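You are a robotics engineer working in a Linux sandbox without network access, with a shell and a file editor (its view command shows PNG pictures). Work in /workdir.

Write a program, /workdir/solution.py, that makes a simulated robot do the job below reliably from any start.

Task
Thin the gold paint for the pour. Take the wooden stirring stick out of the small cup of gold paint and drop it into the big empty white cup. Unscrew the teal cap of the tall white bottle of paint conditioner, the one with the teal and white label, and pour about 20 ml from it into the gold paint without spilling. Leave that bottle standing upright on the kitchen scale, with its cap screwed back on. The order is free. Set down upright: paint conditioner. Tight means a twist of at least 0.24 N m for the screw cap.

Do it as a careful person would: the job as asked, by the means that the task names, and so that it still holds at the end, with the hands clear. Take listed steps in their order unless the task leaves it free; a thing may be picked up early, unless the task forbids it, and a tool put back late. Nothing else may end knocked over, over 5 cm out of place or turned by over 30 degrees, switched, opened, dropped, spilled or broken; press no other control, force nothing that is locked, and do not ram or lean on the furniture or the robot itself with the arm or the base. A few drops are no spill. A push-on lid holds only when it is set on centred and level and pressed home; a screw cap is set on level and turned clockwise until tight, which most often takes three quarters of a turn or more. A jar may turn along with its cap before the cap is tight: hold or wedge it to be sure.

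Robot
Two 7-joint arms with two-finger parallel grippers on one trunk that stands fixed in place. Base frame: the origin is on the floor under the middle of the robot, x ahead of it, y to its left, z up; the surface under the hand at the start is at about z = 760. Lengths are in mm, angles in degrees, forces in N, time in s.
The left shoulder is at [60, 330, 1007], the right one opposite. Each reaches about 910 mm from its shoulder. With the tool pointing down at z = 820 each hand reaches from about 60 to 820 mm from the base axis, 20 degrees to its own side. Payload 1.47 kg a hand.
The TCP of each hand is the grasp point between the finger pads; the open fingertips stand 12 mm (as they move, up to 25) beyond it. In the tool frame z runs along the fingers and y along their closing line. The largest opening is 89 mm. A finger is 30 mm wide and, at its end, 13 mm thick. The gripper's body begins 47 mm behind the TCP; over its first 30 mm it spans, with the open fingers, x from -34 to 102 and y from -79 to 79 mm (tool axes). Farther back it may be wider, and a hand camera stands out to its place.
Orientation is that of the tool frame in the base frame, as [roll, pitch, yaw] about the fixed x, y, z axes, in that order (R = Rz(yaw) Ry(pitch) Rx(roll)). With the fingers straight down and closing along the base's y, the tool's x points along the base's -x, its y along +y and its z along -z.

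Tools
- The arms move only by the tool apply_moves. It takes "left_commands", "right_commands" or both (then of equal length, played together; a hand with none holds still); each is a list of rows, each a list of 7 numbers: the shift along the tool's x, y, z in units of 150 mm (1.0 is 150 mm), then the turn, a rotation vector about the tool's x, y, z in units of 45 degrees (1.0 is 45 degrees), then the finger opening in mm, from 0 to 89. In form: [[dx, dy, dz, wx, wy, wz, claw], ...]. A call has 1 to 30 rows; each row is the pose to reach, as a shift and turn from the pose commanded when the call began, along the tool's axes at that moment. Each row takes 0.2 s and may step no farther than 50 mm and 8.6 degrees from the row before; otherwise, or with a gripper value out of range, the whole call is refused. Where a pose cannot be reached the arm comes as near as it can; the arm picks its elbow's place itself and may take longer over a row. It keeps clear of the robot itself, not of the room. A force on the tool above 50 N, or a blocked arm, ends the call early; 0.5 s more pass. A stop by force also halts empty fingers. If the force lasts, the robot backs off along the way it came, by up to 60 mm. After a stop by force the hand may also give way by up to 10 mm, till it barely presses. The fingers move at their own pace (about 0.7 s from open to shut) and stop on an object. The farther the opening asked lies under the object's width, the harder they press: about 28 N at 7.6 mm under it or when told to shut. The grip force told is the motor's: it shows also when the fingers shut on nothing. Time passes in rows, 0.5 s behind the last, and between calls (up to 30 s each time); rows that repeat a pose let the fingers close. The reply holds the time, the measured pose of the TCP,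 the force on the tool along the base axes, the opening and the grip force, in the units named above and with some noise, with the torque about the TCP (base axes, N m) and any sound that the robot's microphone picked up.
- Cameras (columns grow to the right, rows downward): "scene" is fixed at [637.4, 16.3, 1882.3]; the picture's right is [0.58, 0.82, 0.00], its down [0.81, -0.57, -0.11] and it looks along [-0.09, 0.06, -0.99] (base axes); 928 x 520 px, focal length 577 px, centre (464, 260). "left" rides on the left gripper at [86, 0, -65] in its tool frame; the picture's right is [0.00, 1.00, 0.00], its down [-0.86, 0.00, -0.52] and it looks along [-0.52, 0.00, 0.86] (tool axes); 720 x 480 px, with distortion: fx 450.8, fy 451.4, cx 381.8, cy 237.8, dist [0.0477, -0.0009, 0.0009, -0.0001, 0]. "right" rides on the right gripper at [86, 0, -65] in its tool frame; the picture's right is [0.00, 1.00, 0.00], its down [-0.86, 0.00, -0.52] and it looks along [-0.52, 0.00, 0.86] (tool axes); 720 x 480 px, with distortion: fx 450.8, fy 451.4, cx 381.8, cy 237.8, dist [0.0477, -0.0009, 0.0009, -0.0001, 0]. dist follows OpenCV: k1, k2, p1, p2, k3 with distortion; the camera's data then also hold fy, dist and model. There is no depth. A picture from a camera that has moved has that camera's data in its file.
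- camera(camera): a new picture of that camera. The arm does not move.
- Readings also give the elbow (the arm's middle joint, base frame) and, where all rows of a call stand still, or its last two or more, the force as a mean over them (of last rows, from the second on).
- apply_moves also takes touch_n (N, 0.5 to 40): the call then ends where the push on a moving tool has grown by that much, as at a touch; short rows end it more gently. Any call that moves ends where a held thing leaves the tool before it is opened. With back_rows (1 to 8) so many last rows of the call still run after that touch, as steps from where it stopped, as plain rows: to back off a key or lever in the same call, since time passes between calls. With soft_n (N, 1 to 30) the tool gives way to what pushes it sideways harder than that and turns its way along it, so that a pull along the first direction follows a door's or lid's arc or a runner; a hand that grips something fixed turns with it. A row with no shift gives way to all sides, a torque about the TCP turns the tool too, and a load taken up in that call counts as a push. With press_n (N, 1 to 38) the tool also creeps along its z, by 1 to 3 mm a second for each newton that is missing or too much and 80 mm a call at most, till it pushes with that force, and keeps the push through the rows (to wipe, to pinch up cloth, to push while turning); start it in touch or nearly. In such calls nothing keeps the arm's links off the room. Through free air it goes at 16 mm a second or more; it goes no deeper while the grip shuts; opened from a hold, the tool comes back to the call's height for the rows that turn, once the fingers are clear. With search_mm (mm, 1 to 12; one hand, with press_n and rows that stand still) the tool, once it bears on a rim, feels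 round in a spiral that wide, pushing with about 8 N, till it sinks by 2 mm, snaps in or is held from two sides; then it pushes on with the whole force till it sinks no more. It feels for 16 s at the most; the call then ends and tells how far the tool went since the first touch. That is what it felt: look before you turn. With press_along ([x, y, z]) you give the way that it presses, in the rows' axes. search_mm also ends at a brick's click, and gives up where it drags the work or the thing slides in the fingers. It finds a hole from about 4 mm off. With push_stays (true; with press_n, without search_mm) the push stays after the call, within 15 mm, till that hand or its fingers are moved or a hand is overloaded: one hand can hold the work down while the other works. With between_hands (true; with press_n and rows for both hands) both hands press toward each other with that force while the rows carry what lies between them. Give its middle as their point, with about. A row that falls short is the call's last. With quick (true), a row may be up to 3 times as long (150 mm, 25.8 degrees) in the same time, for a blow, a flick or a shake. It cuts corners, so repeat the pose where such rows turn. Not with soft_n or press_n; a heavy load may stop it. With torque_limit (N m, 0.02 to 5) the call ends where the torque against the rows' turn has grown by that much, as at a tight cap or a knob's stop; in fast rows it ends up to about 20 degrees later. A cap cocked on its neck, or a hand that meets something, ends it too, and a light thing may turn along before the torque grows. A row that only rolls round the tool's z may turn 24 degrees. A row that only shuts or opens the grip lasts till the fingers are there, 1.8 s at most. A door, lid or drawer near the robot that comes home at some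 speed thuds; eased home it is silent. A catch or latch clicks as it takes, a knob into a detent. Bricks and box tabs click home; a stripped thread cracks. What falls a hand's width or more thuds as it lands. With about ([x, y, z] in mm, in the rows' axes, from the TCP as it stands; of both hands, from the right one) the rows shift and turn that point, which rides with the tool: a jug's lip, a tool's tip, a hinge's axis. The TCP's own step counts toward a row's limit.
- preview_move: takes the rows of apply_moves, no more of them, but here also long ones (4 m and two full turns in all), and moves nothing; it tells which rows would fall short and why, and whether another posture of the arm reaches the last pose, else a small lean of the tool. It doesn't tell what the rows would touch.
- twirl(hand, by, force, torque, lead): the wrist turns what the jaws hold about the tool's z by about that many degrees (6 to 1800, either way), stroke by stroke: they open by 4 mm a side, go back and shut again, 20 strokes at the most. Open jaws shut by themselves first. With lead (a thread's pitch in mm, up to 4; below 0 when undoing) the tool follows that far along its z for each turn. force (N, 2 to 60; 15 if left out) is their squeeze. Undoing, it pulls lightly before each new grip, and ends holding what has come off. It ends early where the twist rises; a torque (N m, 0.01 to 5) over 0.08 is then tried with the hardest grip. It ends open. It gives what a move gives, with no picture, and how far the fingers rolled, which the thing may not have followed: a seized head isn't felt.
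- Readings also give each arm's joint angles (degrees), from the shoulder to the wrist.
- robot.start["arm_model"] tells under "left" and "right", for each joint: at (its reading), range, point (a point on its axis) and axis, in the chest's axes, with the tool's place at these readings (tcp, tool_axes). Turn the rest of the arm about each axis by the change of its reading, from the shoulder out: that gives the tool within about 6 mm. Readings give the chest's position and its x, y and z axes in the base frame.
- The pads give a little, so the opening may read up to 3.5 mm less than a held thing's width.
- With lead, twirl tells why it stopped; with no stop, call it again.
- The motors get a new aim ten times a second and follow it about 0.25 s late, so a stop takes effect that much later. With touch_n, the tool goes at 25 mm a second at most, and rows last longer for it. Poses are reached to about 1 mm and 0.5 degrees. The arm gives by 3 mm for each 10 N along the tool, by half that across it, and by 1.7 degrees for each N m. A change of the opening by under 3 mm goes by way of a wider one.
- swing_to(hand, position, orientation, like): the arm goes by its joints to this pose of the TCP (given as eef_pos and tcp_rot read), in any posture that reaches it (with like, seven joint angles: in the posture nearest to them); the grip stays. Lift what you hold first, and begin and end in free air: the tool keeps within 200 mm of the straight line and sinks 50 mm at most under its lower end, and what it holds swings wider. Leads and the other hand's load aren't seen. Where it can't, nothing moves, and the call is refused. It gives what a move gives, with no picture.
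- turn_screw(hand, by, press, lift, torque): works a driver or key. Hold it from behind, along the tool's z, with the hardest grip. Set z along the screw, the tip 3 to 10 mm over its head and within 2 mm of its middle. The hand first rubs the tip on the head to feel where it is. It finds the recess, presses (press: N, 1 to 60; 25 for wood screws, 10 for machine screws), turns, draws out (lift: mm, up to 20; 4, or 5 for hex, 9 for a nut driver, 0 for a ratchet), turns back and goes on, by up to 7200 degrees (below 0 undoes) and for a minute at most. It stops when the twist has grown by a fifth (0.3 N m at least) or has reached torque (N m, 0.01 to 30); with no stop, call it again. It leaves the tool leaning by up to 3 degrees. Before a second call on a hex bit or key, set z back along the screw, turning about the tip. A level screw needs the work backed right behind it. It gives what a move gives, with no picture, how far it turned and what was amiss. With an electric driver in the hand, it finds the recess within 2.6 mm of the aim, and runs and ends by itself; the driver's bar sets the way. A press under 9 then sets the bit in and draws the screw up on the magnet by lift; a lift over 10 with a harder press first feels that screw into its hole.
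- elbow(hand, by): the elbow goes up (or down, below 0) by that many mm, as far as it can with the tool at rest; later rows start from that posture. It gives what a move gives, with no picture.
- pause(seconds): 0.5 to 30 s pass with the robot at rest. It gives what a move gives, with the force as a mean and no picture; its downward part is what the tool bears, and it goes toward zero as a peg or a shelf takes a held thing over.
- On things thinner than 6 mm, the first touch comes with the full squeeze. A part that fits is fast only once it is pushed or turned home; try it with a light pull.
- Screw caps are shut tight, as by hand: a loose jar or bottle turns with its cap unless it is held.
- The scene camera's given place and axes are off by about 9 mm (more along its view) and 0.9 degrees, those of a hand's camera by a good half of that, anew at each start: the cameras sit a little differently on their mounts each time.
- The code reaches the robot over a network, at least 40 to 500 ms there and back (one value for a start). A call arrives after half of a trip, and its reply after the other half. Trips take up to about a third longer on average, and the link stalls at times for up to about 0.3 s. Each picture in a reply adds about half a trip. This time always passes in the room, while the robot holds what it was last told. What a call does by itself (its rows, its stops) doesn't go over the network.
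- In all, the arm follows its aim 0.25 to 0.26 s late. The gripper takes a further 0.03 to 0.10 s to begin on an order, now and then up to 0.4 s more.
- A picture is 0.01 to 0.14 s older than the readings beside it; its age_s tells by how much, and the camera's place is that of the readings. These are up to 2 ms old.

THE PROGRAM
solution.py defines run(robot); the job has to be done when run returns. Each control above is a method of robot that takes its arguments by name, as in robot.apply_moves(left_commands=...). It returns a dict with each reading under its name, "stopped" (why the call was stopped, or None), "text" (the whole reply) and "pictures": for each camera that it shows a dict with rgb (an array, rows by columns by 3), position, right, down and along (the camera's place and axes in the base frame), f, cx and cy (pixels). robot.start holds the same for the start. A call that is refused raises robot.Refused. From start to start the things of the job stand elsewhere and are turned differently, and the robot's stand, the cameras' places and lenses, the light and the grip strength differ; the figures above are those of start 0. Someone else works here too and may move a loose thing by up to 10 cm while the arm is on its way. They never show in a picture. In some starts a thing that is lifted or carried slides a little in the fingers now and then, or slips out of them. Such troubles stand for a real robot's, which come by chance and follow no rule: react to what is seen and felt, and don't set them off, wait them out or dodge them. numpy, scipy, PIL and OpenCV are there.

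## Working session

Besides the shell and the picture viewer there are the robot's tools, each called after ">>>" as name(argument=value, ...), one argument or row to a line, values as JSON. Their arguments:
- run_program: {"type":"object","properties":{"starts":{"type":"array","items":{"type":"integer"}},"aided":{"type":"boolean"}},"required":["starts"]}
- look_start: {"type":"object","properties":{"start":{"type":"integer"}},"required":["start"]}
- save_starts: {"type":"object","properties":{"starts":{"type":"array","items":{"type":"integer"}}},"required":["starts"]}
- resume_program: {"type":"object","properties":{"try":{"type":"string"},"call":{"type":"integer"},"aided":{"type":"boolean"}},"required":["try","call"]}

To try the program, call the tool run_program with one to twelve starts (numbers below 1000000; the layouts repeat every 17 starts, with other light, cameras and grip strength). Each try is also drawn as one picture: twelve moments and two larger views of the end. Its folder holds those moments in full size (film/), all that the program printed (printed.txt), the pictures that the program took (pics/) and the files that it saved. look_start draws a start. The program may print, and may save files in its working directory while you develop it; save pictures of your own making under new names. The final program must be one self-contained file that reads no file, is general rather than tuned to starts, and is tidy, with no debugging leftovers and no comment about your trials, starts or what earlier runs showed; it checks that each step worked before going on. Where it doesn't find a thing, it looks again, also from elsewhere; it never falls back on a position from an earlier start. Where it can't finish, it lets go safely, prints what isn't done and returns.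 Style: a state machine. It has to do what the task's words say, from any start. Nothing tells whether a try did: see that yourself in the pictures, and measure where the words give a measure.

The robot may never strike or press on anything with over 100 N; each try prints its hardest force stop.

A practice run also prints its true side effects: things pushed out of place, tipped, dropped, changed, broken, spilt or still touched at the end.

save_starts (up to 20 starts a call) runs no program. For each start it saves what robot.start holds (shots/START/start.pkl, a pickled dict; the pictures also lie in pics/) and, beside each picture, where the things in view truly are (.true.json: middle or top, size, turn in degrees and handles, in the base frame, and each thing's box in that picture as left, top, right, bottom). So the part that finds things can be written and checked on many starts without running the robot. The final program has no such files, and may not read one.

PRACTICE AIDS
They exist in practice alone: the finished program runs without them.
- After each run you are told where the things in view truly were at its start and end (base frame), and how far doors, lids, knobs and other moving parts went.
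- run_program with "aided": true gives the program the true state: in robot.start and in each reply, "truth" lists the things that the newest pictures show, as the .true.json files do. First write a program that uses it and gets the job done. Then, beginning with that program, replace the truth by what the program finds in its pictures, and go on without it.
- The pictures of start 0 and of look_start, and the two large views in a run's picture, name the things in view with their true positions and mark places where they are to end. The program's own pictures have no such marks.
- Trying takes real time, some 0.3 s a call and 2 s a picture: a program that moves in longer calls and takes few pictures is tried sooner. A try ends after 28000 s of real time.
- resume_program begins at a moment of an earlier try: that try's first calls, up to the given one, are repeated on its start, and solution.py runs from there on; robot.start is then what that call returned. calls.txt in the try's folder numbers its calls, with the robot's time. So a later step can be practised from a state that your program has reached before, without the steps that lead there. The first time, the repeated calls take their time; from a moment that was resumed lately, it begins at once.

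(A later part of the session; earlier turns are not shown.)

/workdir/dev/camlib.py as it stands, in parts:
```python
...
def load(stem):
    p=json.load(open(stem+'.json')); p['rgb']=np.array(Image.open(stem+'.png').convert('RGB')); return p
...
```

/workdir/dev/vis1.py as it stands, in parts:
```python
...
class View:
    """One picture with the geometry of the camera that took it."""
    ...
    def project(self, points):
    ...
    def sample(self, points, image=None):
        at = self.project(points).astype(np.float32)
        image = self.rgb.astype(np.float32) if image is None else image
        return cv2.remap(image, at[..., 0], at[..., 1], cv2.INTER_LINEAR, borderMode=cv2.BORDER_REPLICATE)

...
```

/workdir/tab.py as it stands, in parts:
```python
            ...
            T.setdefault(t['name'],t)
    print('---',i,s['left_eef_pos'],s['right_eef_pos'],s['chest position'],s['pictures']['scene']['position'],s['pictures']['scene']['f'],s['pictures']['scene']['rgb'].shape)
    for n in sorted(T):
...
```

View /tmp/a.png

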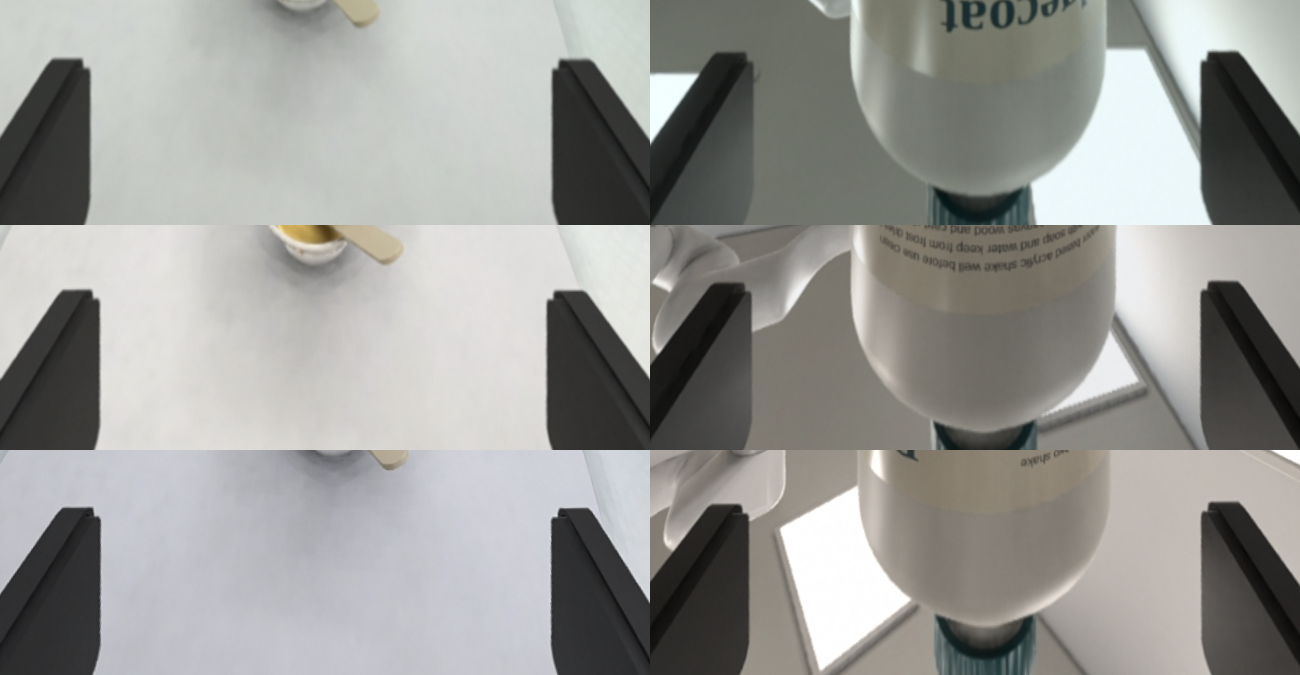

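```bash
cd /workdir; ls; ls dev runs; cat dev/base.py; cat dev/e6.py; cat dev/vis1.py
```

```text
dev
pics
runs
shots
solution.py
start0
tab.py
dev:
base.py
camlib.py
e1.py
e2.py
e3.py
e4.py
e5.py
e6.py
kin.py
mont.py
mounts.pkl
t1.py
t2.py
t3.py
t4.py
t5.py
vis1.py

runs:
002_start0
003_start0
004_start0
005_start0
006_start0
007_start0
008_start11
008_start14
008_start3
import numpy as np, cv2, time
from scipy.spatial.transform import Rotation as Rot
np.set_printoptions(precision=2,suppress=True,linewidth=200)
def unit(v):
    v=np.asarray(v,float); return v/np.linalg.norm(v)
def rot(axis,deg):
    a=unit(axis); t=np.radians(deg)
    K=np.array([[0,-a[2],a[1]],[a[2],0,-a[0]],[-a[1],a[0],0]])
    return np.eye(3)+np.sin(t)*K+(1-np.cos(t))*K@K
def frame(z,x):
    z=unit(z); x=unit(np.asarray(x,float)-z*np.dot(x,z)); return np.column_stack([x,np.cross(z,x),z])
def heading(d): return np.array([np.cos(np.radians(d)),np.sin(np.radians(d)),0.])
UP=np.array([0,0,1.])
class Kin:
    def __init__(s,start,hand):
        m=start['arm_model'][hand]; c=np.array(start['chest position'])
        s.at=np.array(m['at']); s.lo,s.hi=np.array(m['range']).T
        s.pt=np.array(m['point'])+c; s.ax=np.array(m['axis']); s.tcp=np.array(m['tcp'])+c; s.R=np.array(m['tool_axes']).T
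    def fk(s,q):
        R=np.eye(3); t=np.zeros(3); P=[];A=[]
        for i in range(7):
            P.append(R@s.pt[i]+t); A.append(R@s.ax[i])
            r=rot(s.ax[i],q[i]-s.at[i]); t=t+R@(s.pt[i]-r@s.pt[i]); R=R@r
        return R@s.tcp+t,R@s.R,np.array(P),np.array(A)
    def ik(s,p,R,q,n=100):
        q=np.array(q,float)
        for _ in range(n):
            a,B,P,A=s.fk(q)
            e=np.r_[(p-a)/300,Rot.from_matrix(R@B.T).as_rotvec()]
            if np.linalg.norm(e)<1e-3: return q
            J=np.vstack([np.cross(A,a-P).T/300,A.T])
            d=J.T@np.linalg.solve(J@J.T+1e-3*np.eye(6),e)
            d*=min(1,0.4/np.abs(d).max())
            q=np.clip(q+np.degrees(d),s.lo+3,s.hi-3)
        return None

import warnings; warnings.filterwarnings('ignore')
class Bot:
    def __init__(s,robot):
        import pickle
        s.r=robot; s.last=robot.start
        s.claw={h:(89. if robot.start[h+'_grip_force']<5 else 0.) for h in('left','right')}
        s.truth={}; s.note(robot.start)
        st=robot.start if 'arm_model' in robot.start else pickle.load(open('/workdir/shots/0/start.pkl','rb'))
        s.kin={h:Kin(st,h) for h in('left','right')}
        s.cmd={h:s.pose(h) for h in('left','right')}
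    def note(s,r):
        if 'left_eef_pos' in r: s.last=r
        for x in r.get('truth') or []: s.truth[x['name']]=x
        return r
    def pose(s,h):
        return np.array(s.last[h+'_eef_pos']),Rot.from_euler('xyz',s.last[h+'_tcp_rot'],degrees=True).as_matrix()
    def q(s,h): return np.array(s.last[h+'_joint angles'])
    def rows(s,h,path,claw):
        p,R=s.cmd[h]
        return [list(R.T@(a-p)/150)+list(Rot.from_matrix(R.T@B).as_rotvec(degrees=True)/45)+[claw] for a,B in path]
    def go(s,h,p1=None,R1=None,step=35,turn=7,claw=None,hold=1,**kw):
        p,R=s.cmd[h]
        p1=p if p1 is None else np.array(p1,float); R1=R if R1 is None else R1
        if claw is not None: s.claw[h]=claw
        w=Rot.from_matrix(R.T@R1).as_rotvec()
        n=int(max(1,np.ceil(np.linalg.norm(p1-p)/step),np.ceil(np.degrees(np.linalg.norm(w))/turn)))
        path=[(p+(p1-p)*k/n,R@Rot.from_rotvec(w*k/n).as_matrix()) for k in range(1,n+1)]+[(p1,R1)]*hold
        return s.path(h,path,**kw)
    def path(s,h,path,**kw):
        while path:
            r=s.note(s.r.apply_moves(**{h+'_commands':s.rows(h,path[:30],s.claw[h])},**kw)); s.cmd[h]=path[:30][-1]; path=path[30:]
            s.extra(r)
            if r['stopped']: print('STOP',r['stopped']); s.cmd[h]=s.pose(h); break
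        return r
    def extra(s,r):
        for l in r['text'].split('\n'):
            if not any(k in l for k in('_eef_pos','_tcp_rot','t_force','_ft_torque','_opening','_grip_force','_joint angles','_elbow','chest ','time_s','joints allow','mean force')): print('   >>',l)
    def swing(s,h,p,R,like=None):
        kw={} if like is None else {'like':[float(x) for x in like]}
        r=s.note(s.r.swing_to(hand=h,position=[float(x) for x in p],orientation=[float(x) for x in Rot.from_matrix(R).as_euler('xyz',degrees=True)],**kw))
        s.cmd[h]=(np.array(p,float),R); s.extra(r); return r
    def cam(s,c): return s.note(s.r.camera(camera=c))['pictures'][c]
    def show(s,tag,h):
        l=s.last; p,R=s.pose(h); print(tag,'t',l['time_s'],l[h+'_eef_pos'],'err',p-s.cmd[h][0],Rot.from_matrix(R@s.cmd[h][1].T).as_rotvec(degrees=True),'F',l[h+'_force'],l.get(h+'_mean force'),'T',l[h+'_ft_torque'],'op',l[h+'_opening'],l[h+'_grip_force'],'q',np.round(l[h+'_joint angles']).astype(int))
    def T(s,n): return np.array(s.truth[n].get('centre',s.truth[n].get('top')))
DOWN=frame(-UP,[-1,0,0])
def tilted(az,el): return heading(az)*np.cos(np.radians(el))-UP*np.sin(np.radians(el))
CAM=np.array([86,0,-65.]); CAMZ=np.array([-0.5172,0,0.8559])
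def look(target,az,el,dist,off=0):
    """tool pose whose camera looks along (az, el) at target; camera on top"""
    R=frame(tilted(az,el-31.1-off),tilted(az,el-31.1-off-90))
    c=np.array(target,float)-tilted(az,el)*dist
    return c-R@CAM,R
def settle(b,h,n=2):
    goal=b.cmd[h]
    for _ in range(n):
        p,R=b.pose(h); e=goal[0]-p
        if np.linalg.norm(e)<0.5: break
        b.go(h,b.cmd[h][0]+e)
    b.cmd[h]=(b.pose(h)[0],goal[1])
def roll(b,h,deg,step=20,**kw):
    p,R=b.cmd[h]; n=int(np.ceil(abs(deg)/step))
    return b.path(h,[(p,R@rot(UP,deg*k/n)) for k in range(1,n+1)],**kw)
def pour_pose(lip,psi,th,H):
    R=rot(heading(psi),th)@frame(heading(psi),-UP)
    return lip-R@np.array([-(219-H),-14,0]),R
import pickle,json
SH={'left':np.array([60,330,1007.]),'right':np.array([60,-330,1007.])}
def bearing(v): return np.degrees(np.arctan2(v[1],v[0]))
def down(a): return frame(-UP,heading(a))
def pitched(az,el): return frame(tilted(az,el),tilted(az,el-90))
class B2(Bot):
    n=0
    def go(s,h,p1=None,R1=None,step=35,turn=7,claw=None,hold=0,**kw):
        s.cmd[h]=p,R=s.pose(h)
        p1=p if p1 is None else np.array(p1,float); R1=R if R1 is None else R1
        if claw is not None: s.claw[h]=claw
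        c=np.cross(R[:,2],R1[:,2]); ang=np.degrees(np.arctan2(np.linalg.norm(c),R[:,2]@R1[:,2])); c=c if ang>1e-3 else UP
        M=(rot(c,ang)@R).T@R1; tw=bearing(M[:,0])
        def mk(tw):
            n=int(max(1,np.ceil(np.linalg.norm(p1-p)/step),np.ceil(np.hypot(ang,tw)/turn)))
            return [(p+(p1-p)*k/n,rot(c,ang*k/n)@R@rot(UP,tw*k/n)) for k in range(1,n+1)]
        if abs(tw)>60:
            j=s.q(h)[6]; tw=min((tw,tw-360*np.sign(tw)),key=lambda t:abs(j+t))
        t0=time.time(); r=s.path(h,mk(tw)+[(p1,R1)]*hold,**kw); return r
    def snap(s,c,tag):
        t0=time.time(); r=s.r.camera(camera=c); s.note(r); p=dict(r['pictures'][c]); s.n+=1
        p['truth']=dict(s.truth); p['last']={k:v for k,v in s.last.items() if k not in('pictures','truth','text','arm_model')}
        pickle.dump(p,open(f'{s.n:02d}_{tag}.pkl','wb')); return p
    def show(s,tag,h):
        print('%4.0f'%(time.time()-s.t0),end=' '); Bot.show(s,tag,h)
def run(robot):
    b=B2(robot); b.t0=time.time(); print('wall',time.strftime('%X'))
    for c in('scene','left','right'): pickle.dump(dict(robot.start['pictures'][c],truth=dict(b.truth)),open(f'00_start_{c}.pkl','wb'))
    for h,P,views in(('right',(520,-260,760),((180,0),(115,0),(50,25))),('left',(540,330,760),((180,0),(110,0),(170,-25)))):
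        for a,lean in views:
            R=rot(heading(a+90),-lean)@down(a)
            ax=R@CAMZ; c=np.array(P)+ax*420/ax[2]
            b.go(h,c-R@CAM,R,step=45,turn=8); b.show('cal',h); b.snap(h,'cal_'+h)
    b.snap('scene','scene')
    G=b.T('gold paint cup'); az=bearing(G-SH['right'])
    for d in(-20,25):
        p,R=look(G+[0,0,35],az+d,68,220); b.go('right',p,R); b.show('look','right'); b.snap('right','gold')
    st=b.truth['gold stirring stick']; ax=tilted(st['yaw'],-st['tilt']); top=np.array(st['centre'])+ax*57
    z=tilted(st['yaw']+180,36); R=frame(z,UP); g=top-ax*20-z*20
    b.go('right',g-z*45,R,claw=40); b.snap('right','prestick')
    b.go('right',g,step=10,touch_n=3); b.show('at','right')
    b.go('right',claw=0); b.show('grip','right')
    b.go('right',g+ax*40,step=8);b.go('right',g+ax*60+UP*70,step=12); b.show('lift','right'); b.snap('right','held')
    held=R.T@(top-ax*57-g); C=b.T('big cup')
    R=pitched(bearing(C-SH['right']),70); p=np.r_[C[:2],878+90+57]-R@held
    b.go('right',p,R,step=30); b.show('over','right'); b.snap('right','big'); C=b.T('big cup'); p=np.r_[C[:2],878+90+57]-R@held
    b.go('right',p); b.go('right',p-UP*165,step=15,touch_n=3); b.show('in','right')
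    b.go('right',claw=30); b.go('right',p-UP*20,claw=89); b.snap('right','dropped')
    S=b.T('kitchen scale pan'); D=S+[-100,0,0]
    def read_pose(D,hgt=280): return D+heading(-75)*(hgt*0.52-86)+UP*(hgt-65),down(-75)
    p,R=read_pose(D,350); b.go('right',p,R); b.show('scale','right'); b.snap('right','scale'); S=b.T('kitchen scale pan')
    b.go('right',p+[0,-120,30])
    B=b.T('paint conditioner bottle'); H=128
    psi=float(np.clip(bearing(B-SH['left'])-65,-95,-50)); u=heading(psi); R=frame(u,-UP)
    g=np.r_[B[:2],760+H]; p=g-u*140
    q=b.kin['left'].ik(p+[0,0,250],R,[0,0,-30,140,90,100,10]); print(psi,q)
    b.swing('left',p+[0,0,250],R,q); b.show('sw','left'); b.snap('scene','scene')
    b.go('left',p,R); b.show('pre','left'); b.snap('left','side140')
    B=b.T('paint conditioner bottle'); g=np.r_[B[:2],760+H]
    b.go('left',g-u*70,R); b.show('70','left'); b.snap('left','side70')
    b.go('left',g-u*28,R,step=12); b.show('28','left'); b.snap('left','side28')
    b.go('left',g-u*14,R,step=4); b.show('14','left')
    b.go('left',g,R,step=4,touch_n=4); b.show('in','left')
    b.go('left',claw=0); b.show('grip','left')
    b.go('left',g+[0,0,45],R,step=12); b.show('lift','left')
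    s=S+[0,0,H]; R=frame(heading(bearing(S-SH['left'])-22),-UP)
    b.go('left',s+[0,0,27],R,step=25,turn=5); b.show('over','left')
    b.go('left',s+[0,0,8],R,step=8); b.go('left',s+[0,0,-8],R,step=2,touch_n=6); b.show('down','left')
    p,Rr=read_pose(D); b.go('right',p+UP*70,Rr,claw=50); b.go('right',p,Rr); b.show('read','right'); b.snap('right','digits')
    for k in range(4):
        b.go('left',b.pose('left')[0]-UP*0.6); b.snap('right','digits')
    b.go('left',claw=89); b.show('open','left'); b.snap('right','digits')
    b.go('left',claw=0); b.show('grip','left')
    c=b.T('screw cap')+[0,0,12]
    b.go('right',p+UP*70,Rr); b.go('right',c+UP*55,Rr); b.snap('right','cap55'); c=b.T('screw cap')+[0,0,12]
    b.go('right',c+UP*20,Rr,step=12); b.snap('right','cap20')
    b.go('right',c,Rr,step=5,touch_n=5); b.show('cap','right')
    r=b.note(robot.twirl(hand='right',by=-900,force=30,lead=-4,torque=1.0)); b.extra(r); b.show('tw','right'); b.snap('right','off'); print(b.truth['screw cap'])
    b.claw['right']=0
    b.go('right',b.pose('right')[0]+UP*45,step=10); b.go('right',c+UP*55,Rr); b.show('up','right'); b.snap('right','mouth'); print(b.truth['screw cap'])
    b.go('left',claw=89); b.go('right',p+UP*70,Rr); b.go('right',p,Rr); b.snap('right','digits'); b.go('left',claw=0)
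    Ra=down(40)
    b.go('right',p+UP*70,Rr); b.go('right',c+UP*55,Ra); b.snap('right','mouth')
    e=b.T('paint conditioner bottle')-b.T('screw cap'); print(e); e[2]=0
    m=b.pose('right')[0]*[1,1,0]+e+UP*c[2]
    b.go('right',m+UP*22,Ra,step=10); b.snap('right','mouth')
    b.go('right',m-UP*2,Ra,step=2,touch_n=3); b.show('seat','right'); b.snap('right','seated'); print(b.truth['screw cap'])
    for k in range(3):
        r=b.note(robot.twirl(hand='right',by=720,force=30,lead=4,torque=0.4)); b.extra(r); b.show('tw','right'); b.snap('right','on'); print(b.truth['screw cap'])
        if r['stopped']: break
    b.claw['right']=55; b.go('right',b.pose('right')[0]+UP*55); b.snap('right','cap55')
    b.go('left',claw=89); pl,R=b.pose('left'); b.go('left',pl-R[:,2]*20,step=4); b.go('left',pl-R[:,2]*90); b.show('end','left'); b.snap('scene','scene')
    print('wall',time.strftime('%X'))
import numpy as np, cv2
from scipy.optimize import least_squares
from scipy.spatial.transform import Rotation
UP=np.array([0,0,1.])
class View:
    """One picture with the geometry of the camera that took it."""
    def __init__(self, picture, mount=np.zeros(6)):
        self.picture = picture
        self.rgb = np.ascontiguousarray(picture["rgb"], dtype=np.uint8)
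        self.focal = np.array([picture["f"], picture.get("fy", picture["f"])], float)
        self.centre = np.array([picture["cx"], picture["cy"]], float)
        self.dist = np.array(picture.get("dist", np.zeros(5)), float)
        axes = np.column_stack([picture["right"], picture["down"], picture["along"]])
        self.origin = np.array(picture["position"], float) + axes @ mount[:3]
        self.axes = axes @ Rotation.from_rotvec(mount[3:], degrees=True).as_matrix()

    def project(self, points):
        local = (np.asarray(points, float) - self.origin) @ self.axes
        depth = np.maximum(local[..., 2], 1.0)
        x, y = np.clip(local[..., 0] / depth, -3, 3), np.clip(local[..., 1] / depth, -3, 3)
        k1, k2, p1, p2, k3 = self.dist
        r2 = x * x + y * y
        gain = 1 + r2 * (k1 + r2 * (k2 + r2 * k3))
        bent = np.stack([x * gain + 2 * p1 * x * y + p2 * (r2 + 2 * x * x),
                         y * gain + p1 * (r2 + 2 * y * y) + 2 * p2 * x * y], -1)
        return bent * self.focal + self.centre

    def rays(self, pixels):
        flat = (np.asarray(pixels, float).reshape(-1, 1, 2) - self.centre) / self.focal
        flat = cv2.undistortPoints(flat, np.eye(3), self.dist).reshape(-1, 2)
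        return (np.column_stack([flat, np.ones(len(flat))]) @ self.axes.T).reshape(np.shape(pixels)[:-1] + (3,))

    def on_level(self, pixels, z):
        rays = self.rays(pixels)
        return self.origin + rays * ((z - self.origin[2]) / rays[..., 2:])

    def sample(self, points, image=None):
        at = self.project(points).astype(np.float32)
        image = self.rgb.astype(np.float32) if image is None else image
        return cv2.remap(image, at[..., 0], at[..., 1], cv2.INTER_LINEAR, borderMode=cv2.BORDER_REPLICATE)

def calibrate(pictures, table=760., free_table=True):
    sift = cv2.SIFT_create(2500, contrastThreshold=0.012)
    views=[View(p) for p in pictures]
    feats=[]
    for v in views:
        k,d=sift.detectAndCompute(cv2.cvtColor(v.rgb,cv2.COLOR_RGB2GRAY),None)
        feats.append((np.array([x.pt for x in k]),d))
    pairs=[]
    for i in range(len(views)):
        for j in range(i):
            (a,da),(b,db)=feats[i],feats[j]
            m=[(x.queryIdx,x.trainIdx) for x,y in cv2.BFMatcher().knnMatch(da,db,k=2) if x.distance<0.8*y.distance]
            m=np.array(m).reshape(-1,2); A,B=a[m[:,0]],b[m[:,1]]
            ok=np.linalg.norm(views[i].on_level(A,table)-views[j].on_level(B,table),axis=1)<40
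            pairs.append((i,j,A[ok],B[ok]))
    def res(x,prior=True):
        vs=[View(p,x[:6]) for p in pictures]
        r=np.concatenate([(vs[i].on_level(A,table+x[6])-vs[j].on_level(B,table+x[6]))[:,:2].ravel() for i,j,A,B in pairs if len(A)])
        return np.r_[r,x/([5,5,5,.5,.5,.5,3 if free_table else 0.01])*0.5] if prior else r
    x=np.zeros(7)
    for s in (4,1.5,0.6):
        x=least_squares(res,x,loss='cauchy',f_scale=s,x_scale=[1,1,1,.1,.1,.1,1]).x
    r=np.linalg.norm(res(x,False).reshape(-1,2),axis=1)
    return x,[len(p[2]) for p in pairs],(r<1.2).sum(),np.median(r)
```

View /workdir/start0/pics/000_scene.png

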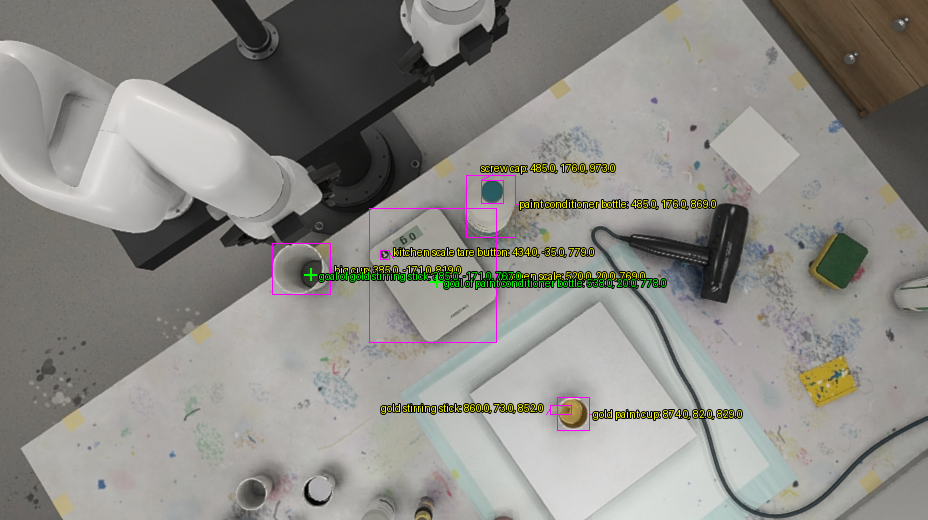

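```bash
cd /workdir; ls shots/1 shots/1/pics; python3 -c "
import json;d=json.load(open('shots/1/pics/000_scene.true.json'));
for x in (d if isinstance(d,list) else d.get('things',d)): print(x)"; ls runs/008_start14; cat dev/mont.py; cat runs/008_start14/printed.txt | cut -c1-260
```

```text
shots/1:
pics
start.pkl

shots/1/pics:
000_left.json
000_left.png
000_left.true.json
000_right.json
000_right.png
000_right.true.json
000_scene.json
000_scene.png
000_scene.true.json
{'name': 'gold stirring stick', 'centre': [810.0, 22.0, 852.0], 'size': [114.0, 10.0, 2.0], 'yaw': -145.0, 'tilt': 56, 'foot_top_z': [804.0, 900.0], 'box': [594, 341, 613, 347]}
{'name': 'big cup', 'centre': [419.0, -191.0, 819.0], 'size': [89.0, 87.0, 118.0], 'yaw': 103.0, 'tilt': 0, 'foot_top_z': [760.0, 878.0], 'box': [347, 386, 399, 439]}
{'name': 'paint conditioner bottle', 'centre': [375.0, 363.0, 869.0], 'size': [86.0, 86.0, 219.0], 'yaw': 2.0, 'tilt': 0, 'foot_top_z': [760.0, 979.0], 'box': [397, 114, 441, 187]}
{'name': 'gold paint cup', 'centre': [824.0, 32.0, 829.0], 'size': [54.0, 52.0, 58.0], 'yaw': -90.0, 'tilt': 0, 'foot_top_z': [800.0, 858.0], 'box': [599, 326, 630, 358]}
{'name': 'kitchen scale pan', 'top': [488.0, -30.0, 778.0], 'size': [146.0, 140.0], 'yaw': -90.0}
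{'name': 'screw cap', 'centre': [375.0, 363.0, 973.0], 'size': [35.0, 35.0, 18.0], 'yaw': 2.0, 'tilt': 0, 'foot_top_z': [964.0, 982.0], 'box': [407, 106, 426, 126]}
{'name': 'kitchen scale tare button', 'centre': [384.0, -85.0, 779.0], 'handles': [[384.0, -85.0, 781.0]], 'moves': 'slides', 'axis': [0.0, 0.0, -1.0], 'now': -0.0, 'shut_open': [0.0, 2.0], 'box': [370, 360, 379, 369]}
{'name': 'kitchen scale', 'centre': [470.0, -30.0, 769.0], 'size': [170.0, 220.0, 18.0], 'yaw': -90.0, 'tilt': 0, 'foot_top_z': [760.0, 778.0], 'box': [361, 298, 485, 398]}
00_start_left.pkl
00_start_right.pkl
00_start_scene.pkl
01_cal_right.pkl
02_cal_right.pkl
03_cal_right.pkl
04_cal_left.pkl
05_cal_left.pkl
06_cal_left.pkl
07_scene.pkl
08_gold.pkl
09_gold.pkl
10_prestick.pkl
11_held.pkl
12_big.pkl
13_dropped.pkl
14_scale.pkl
15_scene.pkl
16_side140.pkl
17_side70.pkl
18_side28.pkl
19_digits.pkl
20_digits.pkl
21_digits.pkl
22_digits.pkl
23_digits.pkl
24_digits.pkl
25_cap55.pkl
26_cap20.pkl
27_off.pkl
28_mouth.pkl
29_digits.pkl
30_mouth.pkl
31_mouth.pkl
32_seated.pkl
33_on.pkl
34_cap55.pkl
35_scene.pkl
calls.txt
film
film.png
pics
printed.txt
solution.py
import sys
from PIL import Image
# mont.py out cols scale files...
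out,cols,sc=sys.argv[1],int(sys.argv[2]),float(sys.argv[3])
ims=[Image.open(f).convert('RGB') for f in sys.argv[4:]]
ims=[i.resize((int(i.width*sc),int(i.height*sc)),Image.LANCZOS) for i in ims]
w=max(i.width for i in ims);h=max(i.height for i in ims)
W=Image.new('RGB',(w*cols,h*((len(ims)+cols-1)//cols)))
for k,i in enumerate(ims): W.paste(i,((k%cols)*w,(k//cols)*h))
W.save(out)
wall 11:32:04
   4 cal t 3.2 [351.6, -262.0, 1115.0] err [-0.6 -2.   0. ] [ 0.  0. -0.] F [0.0, 0.3, 1.1] None T [0.03, -0.01, -0.04] op 88.8 0.0 q [-55 -51  38 120  29 102 158]
  18 cal t 12.8 [450.2, -106.3, 1116.0] err [1.11 1.63 1.  ] [-0.09 -0.04  0.2 ] F [-0.5, -0.4, -0.3] None T [0.01, 0.01, -0.01] op 88.8 0.0 q [  4  -5  25  98   2  87 -87]
  23 cal t 15.3 [514.8, -265.9, 1083.2] err [-1.82 -1.87 -1.54] [ 0.25  0.14 -0.27] F [0.0, -0.3, -0.1] None T [0.01, 0.01, 0.0] op 88.8 0.1 q [-12 -17  10 122  26  62 -61]
  25 cal t 16.5 [372.7, 329.7, 1112.6] err [ 0.5 -0.3 -2.4] [-0.1  0.  -0.1] F [-0.8, 0.3, 0.0] None T [0.05, 0.01, -0.01] op 88.8 0.0 q [  71  -51  -40  119  -31  102 -144]
   >> left hand out of reach, approached as far as the arm can: row 7 (row 7: joint 7 at its end (1 is at the shoulder); short by 22.0 mm and 8.0 degrees)
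  31 cal t 18.7 [443.9, 435.8, 1116.3] err [-38.71 -51.88   1.3 ] [-0.09 -0.05 23.5 ] F [0.2, 0.0, 0.5] None T [0.03, 0.01, 0.01] op 88.8 0.0 q [ 126  -91  -26   98  -77  153 -176]
  35 cal t 21.5 [26.5, 418.7, 1157.6] err [-0.77 -1.71  0.16] [0. 0. 0.] F [-0.4, 1.4, 0.0] None T [0.0, -0.03, 0.01] op 88.8 0.1 q [  77  -93   17  120   -9  143 -120]
  42 look t 25.2 [792.9, 72.7, 958.3] err [ 0.38  0.48 -1.88] [-0.31  0.06  0.15] F [0.1, -0.6, 1.2] None T [0.0, -0.01, -0.01] op 88.8 0.0 q [ 34  52  -7  62 -44  22  60]
  46 look t 27.7 [822.2, 18.6, 963.5] err [-1.1   1.14  3.32] [ 0.08 -0.22 -0.21] F [-0.1, 0.8, -0.2] None T [0.01, 0.02, 0.01] op 88.8 0.1 q [ -7  67  55  59 -29  25 -28]
  55 at t 31.6 [828.9, 53.9, 892.8] err [-0.9   3.05 -1.63] [-0.11  0.16  0.3 ] F [0.4, -1.1, 1.0] None T [0.0, 0.02, -0.01] op 39.9 0.1 q [ 10  67  26  57 -31   7   3]
  58 grip t 32.8 [829.0, 53.6, 891.7] err [ 0.1 -0.3 -1.1] [-0.01  0.12 -0.02] F [-0.1, 0.5, 0.1] [0.29, 0.18, 0.1] T [0.01, 0.05, 0.01] op 10.1 28.5 q [ 10  67  26  57 -31   8   3]
  75 lift t 36.9 [801.4, 32.4, 1014.6] err [-0.91  0.79  0.43] [0. 0. 0.] F [-0.5, -0.9, -0.5] None T [-0.03, 0.01, 0.05] op 10.1 27.8 q [  3  49  33  70 -31  14   5]
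  86 over t 39.8 [583.2, -136.8, 1082.1] err [-0.39 -1.42  1.31] [ 0.    0.   -0.19] F [-0.3, 0.3, -0.3] None T [-0.02, 0.01, -0.01] op 10.1 27.7 q [-24   0  44 105   0  55   0]
 107 in t 47.9 [582.4, -135.6, 916.4] err [-1.19 -0.22  0.61] [-0.  0.  0.] F [0.1, 1.2, -0.8] None T [-0.01, 0.0, 0.01] op 10.1 27.9 q [-24  11  46 123 -16  30  11]
 119 scale t 54.6 [463.6, -71.2, 1061.3] err [ 0.75  1.53 -1.7 ] [-0.15  0.17  0.2 ] F [0.4, 0.1, -0.5] None T [-0.02, -0.03, 0.01] op 88.7 0.1 q [-19   0  52 101   0  79 108]
-51.77615765078425 [-17.61  -5.02 -55.49 125.27  66.53 116.71  53.22]
 126 sw t 60.3 [356.3, 530.3, 1138.0] err [-0.08  0.32  0.  ] [-0.02  0.1  -0.02] F [-0.2, -0.5, -0.4] None T [-0.02, 0.0, 0.02] op 88.8 0.1 q [-15  -5 -58 125  66 116  53]
 130 pre t 62.6 [357.1, 530.1, 887.5] err [ 0.72  0.12 -0.5 ] [ 0.02 -0.1  -0.12] F [-0.5, -0.4, -0.7] None T [0.03, -0.02, -0.01] op 88.8 0.0 q [-30  39 -45 125  70 124  12]
 132 70 t 63.8 [396.0, 477.4, 889.3] err [-3.69  2.41  1.3 ] [ 0.    0.   -0.12] F [-0.8, 0.1, 0.5] None T [0.0, -0.02, -0.05] op 88.8 0.2 q [-22  33 -43 133  76 117  14]
 135 28 t 65.3 [429.1, 441.2, 886.9] err [ 3.42 -0.8  -1.1 ] [-0.06 -0.08  0.18] F [0.7, -0.5, -0.5] None T [-0.03, -0.02, -0.04] op 88.8 0.1 q [-17  30 -40 137  82 112  15]
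 138 14 t 66.6 [434.1, 429.2, 888.0] err [-0.24 -1.8   0.  ] [-0.06 -0.08  0.18] F [-0.2, -0.2, -0.4] None T [0.02, 0.0, 0.03] op 88.8 0.1 q [-16  28 -39 138  83 111  16]
 140 in t 68.2 [443.9, 419.8, 887.5] err [ 0.9 -0.2 -0.5] [ 0.08  0.18 -0.12] F [-0.2, 0.4, -1.0] None T [-0.01, -0.02, -0.02] op 88.8 0.1 q [-13  28 -40 138  85 110  16]
 142 grip t 69.7 [444.1, 420.2, 887.8] err [0.2 0.4 0.3] [ 0.07 -0.05 -0.  ] F [-1.9, -1.2, -0.5] [-0.81, -1.0, 0.17] T [-0.01, 0.03, -0.04] op 85.3 28.6 q [-13  28 -40 138  85 110  16]
 143 lift t 71.2 [442.6, 419.2, 932.3] err [-0.4 -0.8 -0.7] [-0.06 -0.08 -0.02] F [0.0, -0.5, -6.6] None T [-0.03, 0.0, 0.0] op 85.3 27.5 q [-11  18 -43 141  82 107  22]
 150 over t 75.3 [538.0, 22.0, 932.6] err [ 0.   2.  -0.4] [0.2  0.34 0.16] F [-0.3, 0.0, -6.0] None T [0.04, 0.03, 0.0] op 85.3 28.0 q [ 26  13  -6 140 143  69  17]
   >> stopped in row 8 (left hand): the force on the tool changed by as much as was asked; the commanded pose now lies on the row's line, as far along as the tool got
STOP stopped in row 8 (left hand): the force on the tool changed by as much as was asked; the commanded pose now lies on the row's line, as far along as the tool got
 156 down t 78.8 [538.1, 19.7, 905.6] err [0. 0. 0.] [0. 0. 0.] F [-0.3, 0.3, -3.1] None T [0.09, 0.02, 0.0] op 85.3 28.4 q [ 29  19  -9 140 144  74  15]
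 166 read t 82.1 [451.0, -37.3, 994.9] err [-2.43  0.27  1.9 ] [0.1  0.03 0.1 ] F [-0.4, -0.5, 0.5] None T [-0.01, 0.03, 0.01] op 49.7 0.1 q [-18   5  57 109  -4  68 115]
 186 open t 87.8 [537.3, 19.2, 905.9] err [-0.1  0.1  0.2] [ 0.02 -0.02 -0.  ] F [0.2, 0.2, 0.0] [-0.16, -0.17, -0.59] T [-0.03, 0.0, 0.0] op 88.9 0.0 q [ 29  19  -9 140 144  74  15]
 191 grip t 89.4 [537.2, 19.2, 905.6] err [-0.1  0.  -0.3] [ 0. -0. -0.] F [0.8, 0.8, 0.6] [-0.27, 0.02, -0.12] T [0.02, 0.04, 0.04] op 85.2 27.7 q [ 29  19  -9 140 144  74  15]
 213 cap t 96.9 [537.7, 20.4, 1002.8] err [ 0.7  1.4 -0.2] [ 0.1   0.03 -0.2 ] F [-0.1, 0.0, -0.2] None T [0.01, -0.03, 0.02] op 49.7 0.0 q [  0  32  51  79 -25  80 126]
   >> fingers rolled: -480.0
   >> strokes: 3
   >> stopped: it has come off its thread and is still held
 285 tw t 121.8 [537.6, 18.8, 1013.3] err [ 0.6 -0.2 10.3] [  0.13   0.07 -60.1 ] F [0.3, 0.4, 0.8] None T [-0.01, 0.0, -0.04] op 35.4 27.3 q [ -10   46   77   76  -45   90 -164]
{'name': 'screw cap', 'centre': [538.0, 19.0, 1002.0], 'size': [35.0, 35.0, 18.0], 'yaw': 38.0, 'tilt': 0, 'foot_top_z': [993.0, 1011.0]}
 325 up t 133.3 [537.3, 19.1, 1059.0] err [0.3 0.1 1. ] [0.07 0.12 0.3 ] F [-1.1, -0.7, -0.6] None T [-0.02, -0.02, 0.02] op 35.4 27.8 q [ 18  26  26  70 -11  87 117]
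{'name': 'screw cap', 'centre': [538.0, 19.0, 1049.0], 'size': [35.0, 35.0, 18.0], 'yaw': 98.0, 'tilt': 0, 'foot_top_z': [1039.0, 1058.0]}
[   0.    1. -161.]
   >> stopped in row 13 (right hand): the force on the tool changed by as much as was asked; the commanded pose now lies on the row's line, as far along as the tool got
STOP stopped in row 13 (right hand): the force on the tool changed by as much as was asked; the commanded pose now lies on the row's line, as far along as the tool got
 369 seat t 148.2 [537.3, 19.3, 1006.4] err [0. 0. 0.] [0. 0. 0.] F [0.1, -0.7, -0.3] None T [0.0, 0.0, 0.02] op 35.4 27.6 q [  8  28  38  79 -17  79   7]
{'name': 'screw cap', 'centre': [537.0, 19.0, 995.0], 'size': [35.0, 35.0, 18.0], 'yaw': -147.0, 'tilt': 0, 'foot_top_z': [986.0, 1004.0]}
   >> fingers rolled: 350.0
   >> strokes: 5
   >> stopped: the twist at the wrist rose to the torque asked for
 482 tw t 184.8 [537.0, 18.8, 1003.6] err [-0.3 -0.5 -2.8] [-0.31  0.27 -9.1 ] F [-0.3, 0.0, -0.2] [-0.39, -0.03, 0.16] T [0.0, 0.0, -0.02] op 52.1 0.1 q [ 17  25  25  80 -11  78  12]
{'name': 'screw cap', 'centre': [537.0, 19.0, 991.0], 'size': [35.0, 35.0, 18.0], 'yaw': -143.0, 'tilt': 0, 'foot_top_z': [982.0, 1000.0]}
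 498 end t 189.9 [483.9, 92.8, 905.7] err [-2.27 -0.19 -0.4 ] [ 0.01 -0.01 -0.  ] F [-0.5, -0.3, 0.3] None T [0.03, 0.0, 0.02] op 88.9 0.1 q [ 23  10 -13 154 134  80  14]
wall 11:40:24
```

```bash
cd /workdir/dev; cat > t6.py <<'E'
import pickle,json,numpy as np,cv2,sys
from vis1 import View
ims=[]
for k in range(17):
    s=pickle.load(open(f'../shots/{k}/start.pkl','rb')); v=View(s['pictures']['scene'])
    X,Y=np.meshgrid(np.arange(1050,200,-2.5),np.arange(600,-650,-2.5),indexing='ij')
    P=np.stack([X,Y,np.full_like(X,790)],-1)
    im=v.sample(P); at=v.project(P); h,w=v.rgb.shape[:2]
    im[(at[...,0]<0)|(at[...,0]>w)|(at[...,1]<0)|(at[...,1]>h)]=0
    im=im.astype(np.uint8).copy(); cv2.putText(im,str(k),(5,25),0,0.8,(255,0,0),2); ims.append(im)
    print(k,np.round(v.origin),v.focal[0],v.rgb.shape,s['left_eef_pos'],s['right_eef_pos'],s['chest position'])
ims.append(ims[0]*0)
cv2.imwrite('/tmp/a.png',np.vstack([np.hstack(ims[i:i+3]) for i in range(0,9,3)])[...,::-1])
cv2.imwrite('/tmp/b.png',np.vstack([np.hstack(ims[i:i+3]) for i in range(9,18,3)])[...,::-1])
E
python3 t6.py
```

```text
0 [ 637.   16. 1882.] 577.0 (520, 928, 3) [326.0, 216.7, 1139.7] [381.5, -88.8, 1120.5] [-0.1, -0.1, 1007.0]
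1 [ 622. -397. 2156.] 714.3 (520, 928, 3) [330.2, 210.5, 1162.4] [381.5, -89.0, 1131.7] [-0.0, -0.1, 1007.2]
2 [ 826.  186. 1820.] 552.0 (520, 928, 3) [316.4, 230.6, 1178.6] [384.5, -75.5, 1132.6] [-0.0, -0.0, 1007.2]
3 [ 749. -334. 1810.] 564.4 (520, 928, 3) [347.7, 179.9, 1131.2] [363.1, -146.6, 1207.6] [0.2, -0.0, 1007.1]
4 [ 676. -146. 1862.] 496.8 (520, 928, 3) [342.4, 190.4, 1147.6] [364.4, -143.4, 1170.1] [-0.2, 0.2, 1007.0]
5 [ 624. -122. 1832.] 460.8 (520, 928, 3) [332.1, 207.7, 1201.9] [359.1, -156.1, 1216.4] [0.1, -0.1, 1007.0]
6 [ 564.  -74. 1889.] 357.9 (520, 928, 3) [418.7, 197.2, 1123.9] [356.5, -162.0, 1129.5] [0.2, 0.2, 1007.0]
7 [ 828.  -14. 1822.] 513.3 (520, 928, 3) [335.7, 201.0, 1143.0] [370.6, -126.8, 1146.2] [0.1, -0.1, 1006.9]
8 [ 697.  -92. 1855.] 453.7 (520, 928, 3) [351.9, 172.0, 1208.1] [383.1, -80.7, 1158.0] [-0.1, -0.1, 1006.9]
9 [ 728.   52. 1872.] 536.0 (520, 928, 3) [364.8, 284.7, 1110.6] [379.4, -96.7, 1161.1] [0.1, 0.1, 1007.1]
10 [ 740. -136. 1925.] 528.3 (520, 928, 3) [386.4, 254.8, 1138.7] [408.7, -526.9, 1160.2] [-0.2, 0.2, 1007.1]
11 [ 420.  147. 2283.] 529.3 (520, 928, 3) [357.9, 159.3, 1145.5] [377.8, -102.9, 1149.0] [0.1, 0.2, 1007.0]
12 [ 688.   54. 1848.] 410.5 (520, 928, 3) [331.3, 209.1, 1171.6] [380.6, -92.7, 1143.7] [0.0, -0.0, 1007.0]
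13 [ 791. -168. 1836.] 494.1 (520, 928, 3) [350.7, 174.4, 1110.7] [355.1, -165.4, 1160.5] [0.1, 0.0, 1006.7]
14 [ 733. -170. 1942.] 589.8 (520, 928, 3) [361.5, 288.6, 1163.0] [420.7, -503.8, 1189.5] [0.1, -0.0, 1006.9]
15 [ 561.   68. 1843.] 674.8 (520, 928, 3) [345.8, 183.7, 1147.6] [373.2, -118.7, 1142.6] [-0.2, 0.1, 1006.8]
16 [ 725. -162. 1801.] 487.5 (520, 928, 3) [352.2, 170.7, 1150.6] [383.9, -77.2, 1166.8] [-0.1, 0.1, 1007.1]
```

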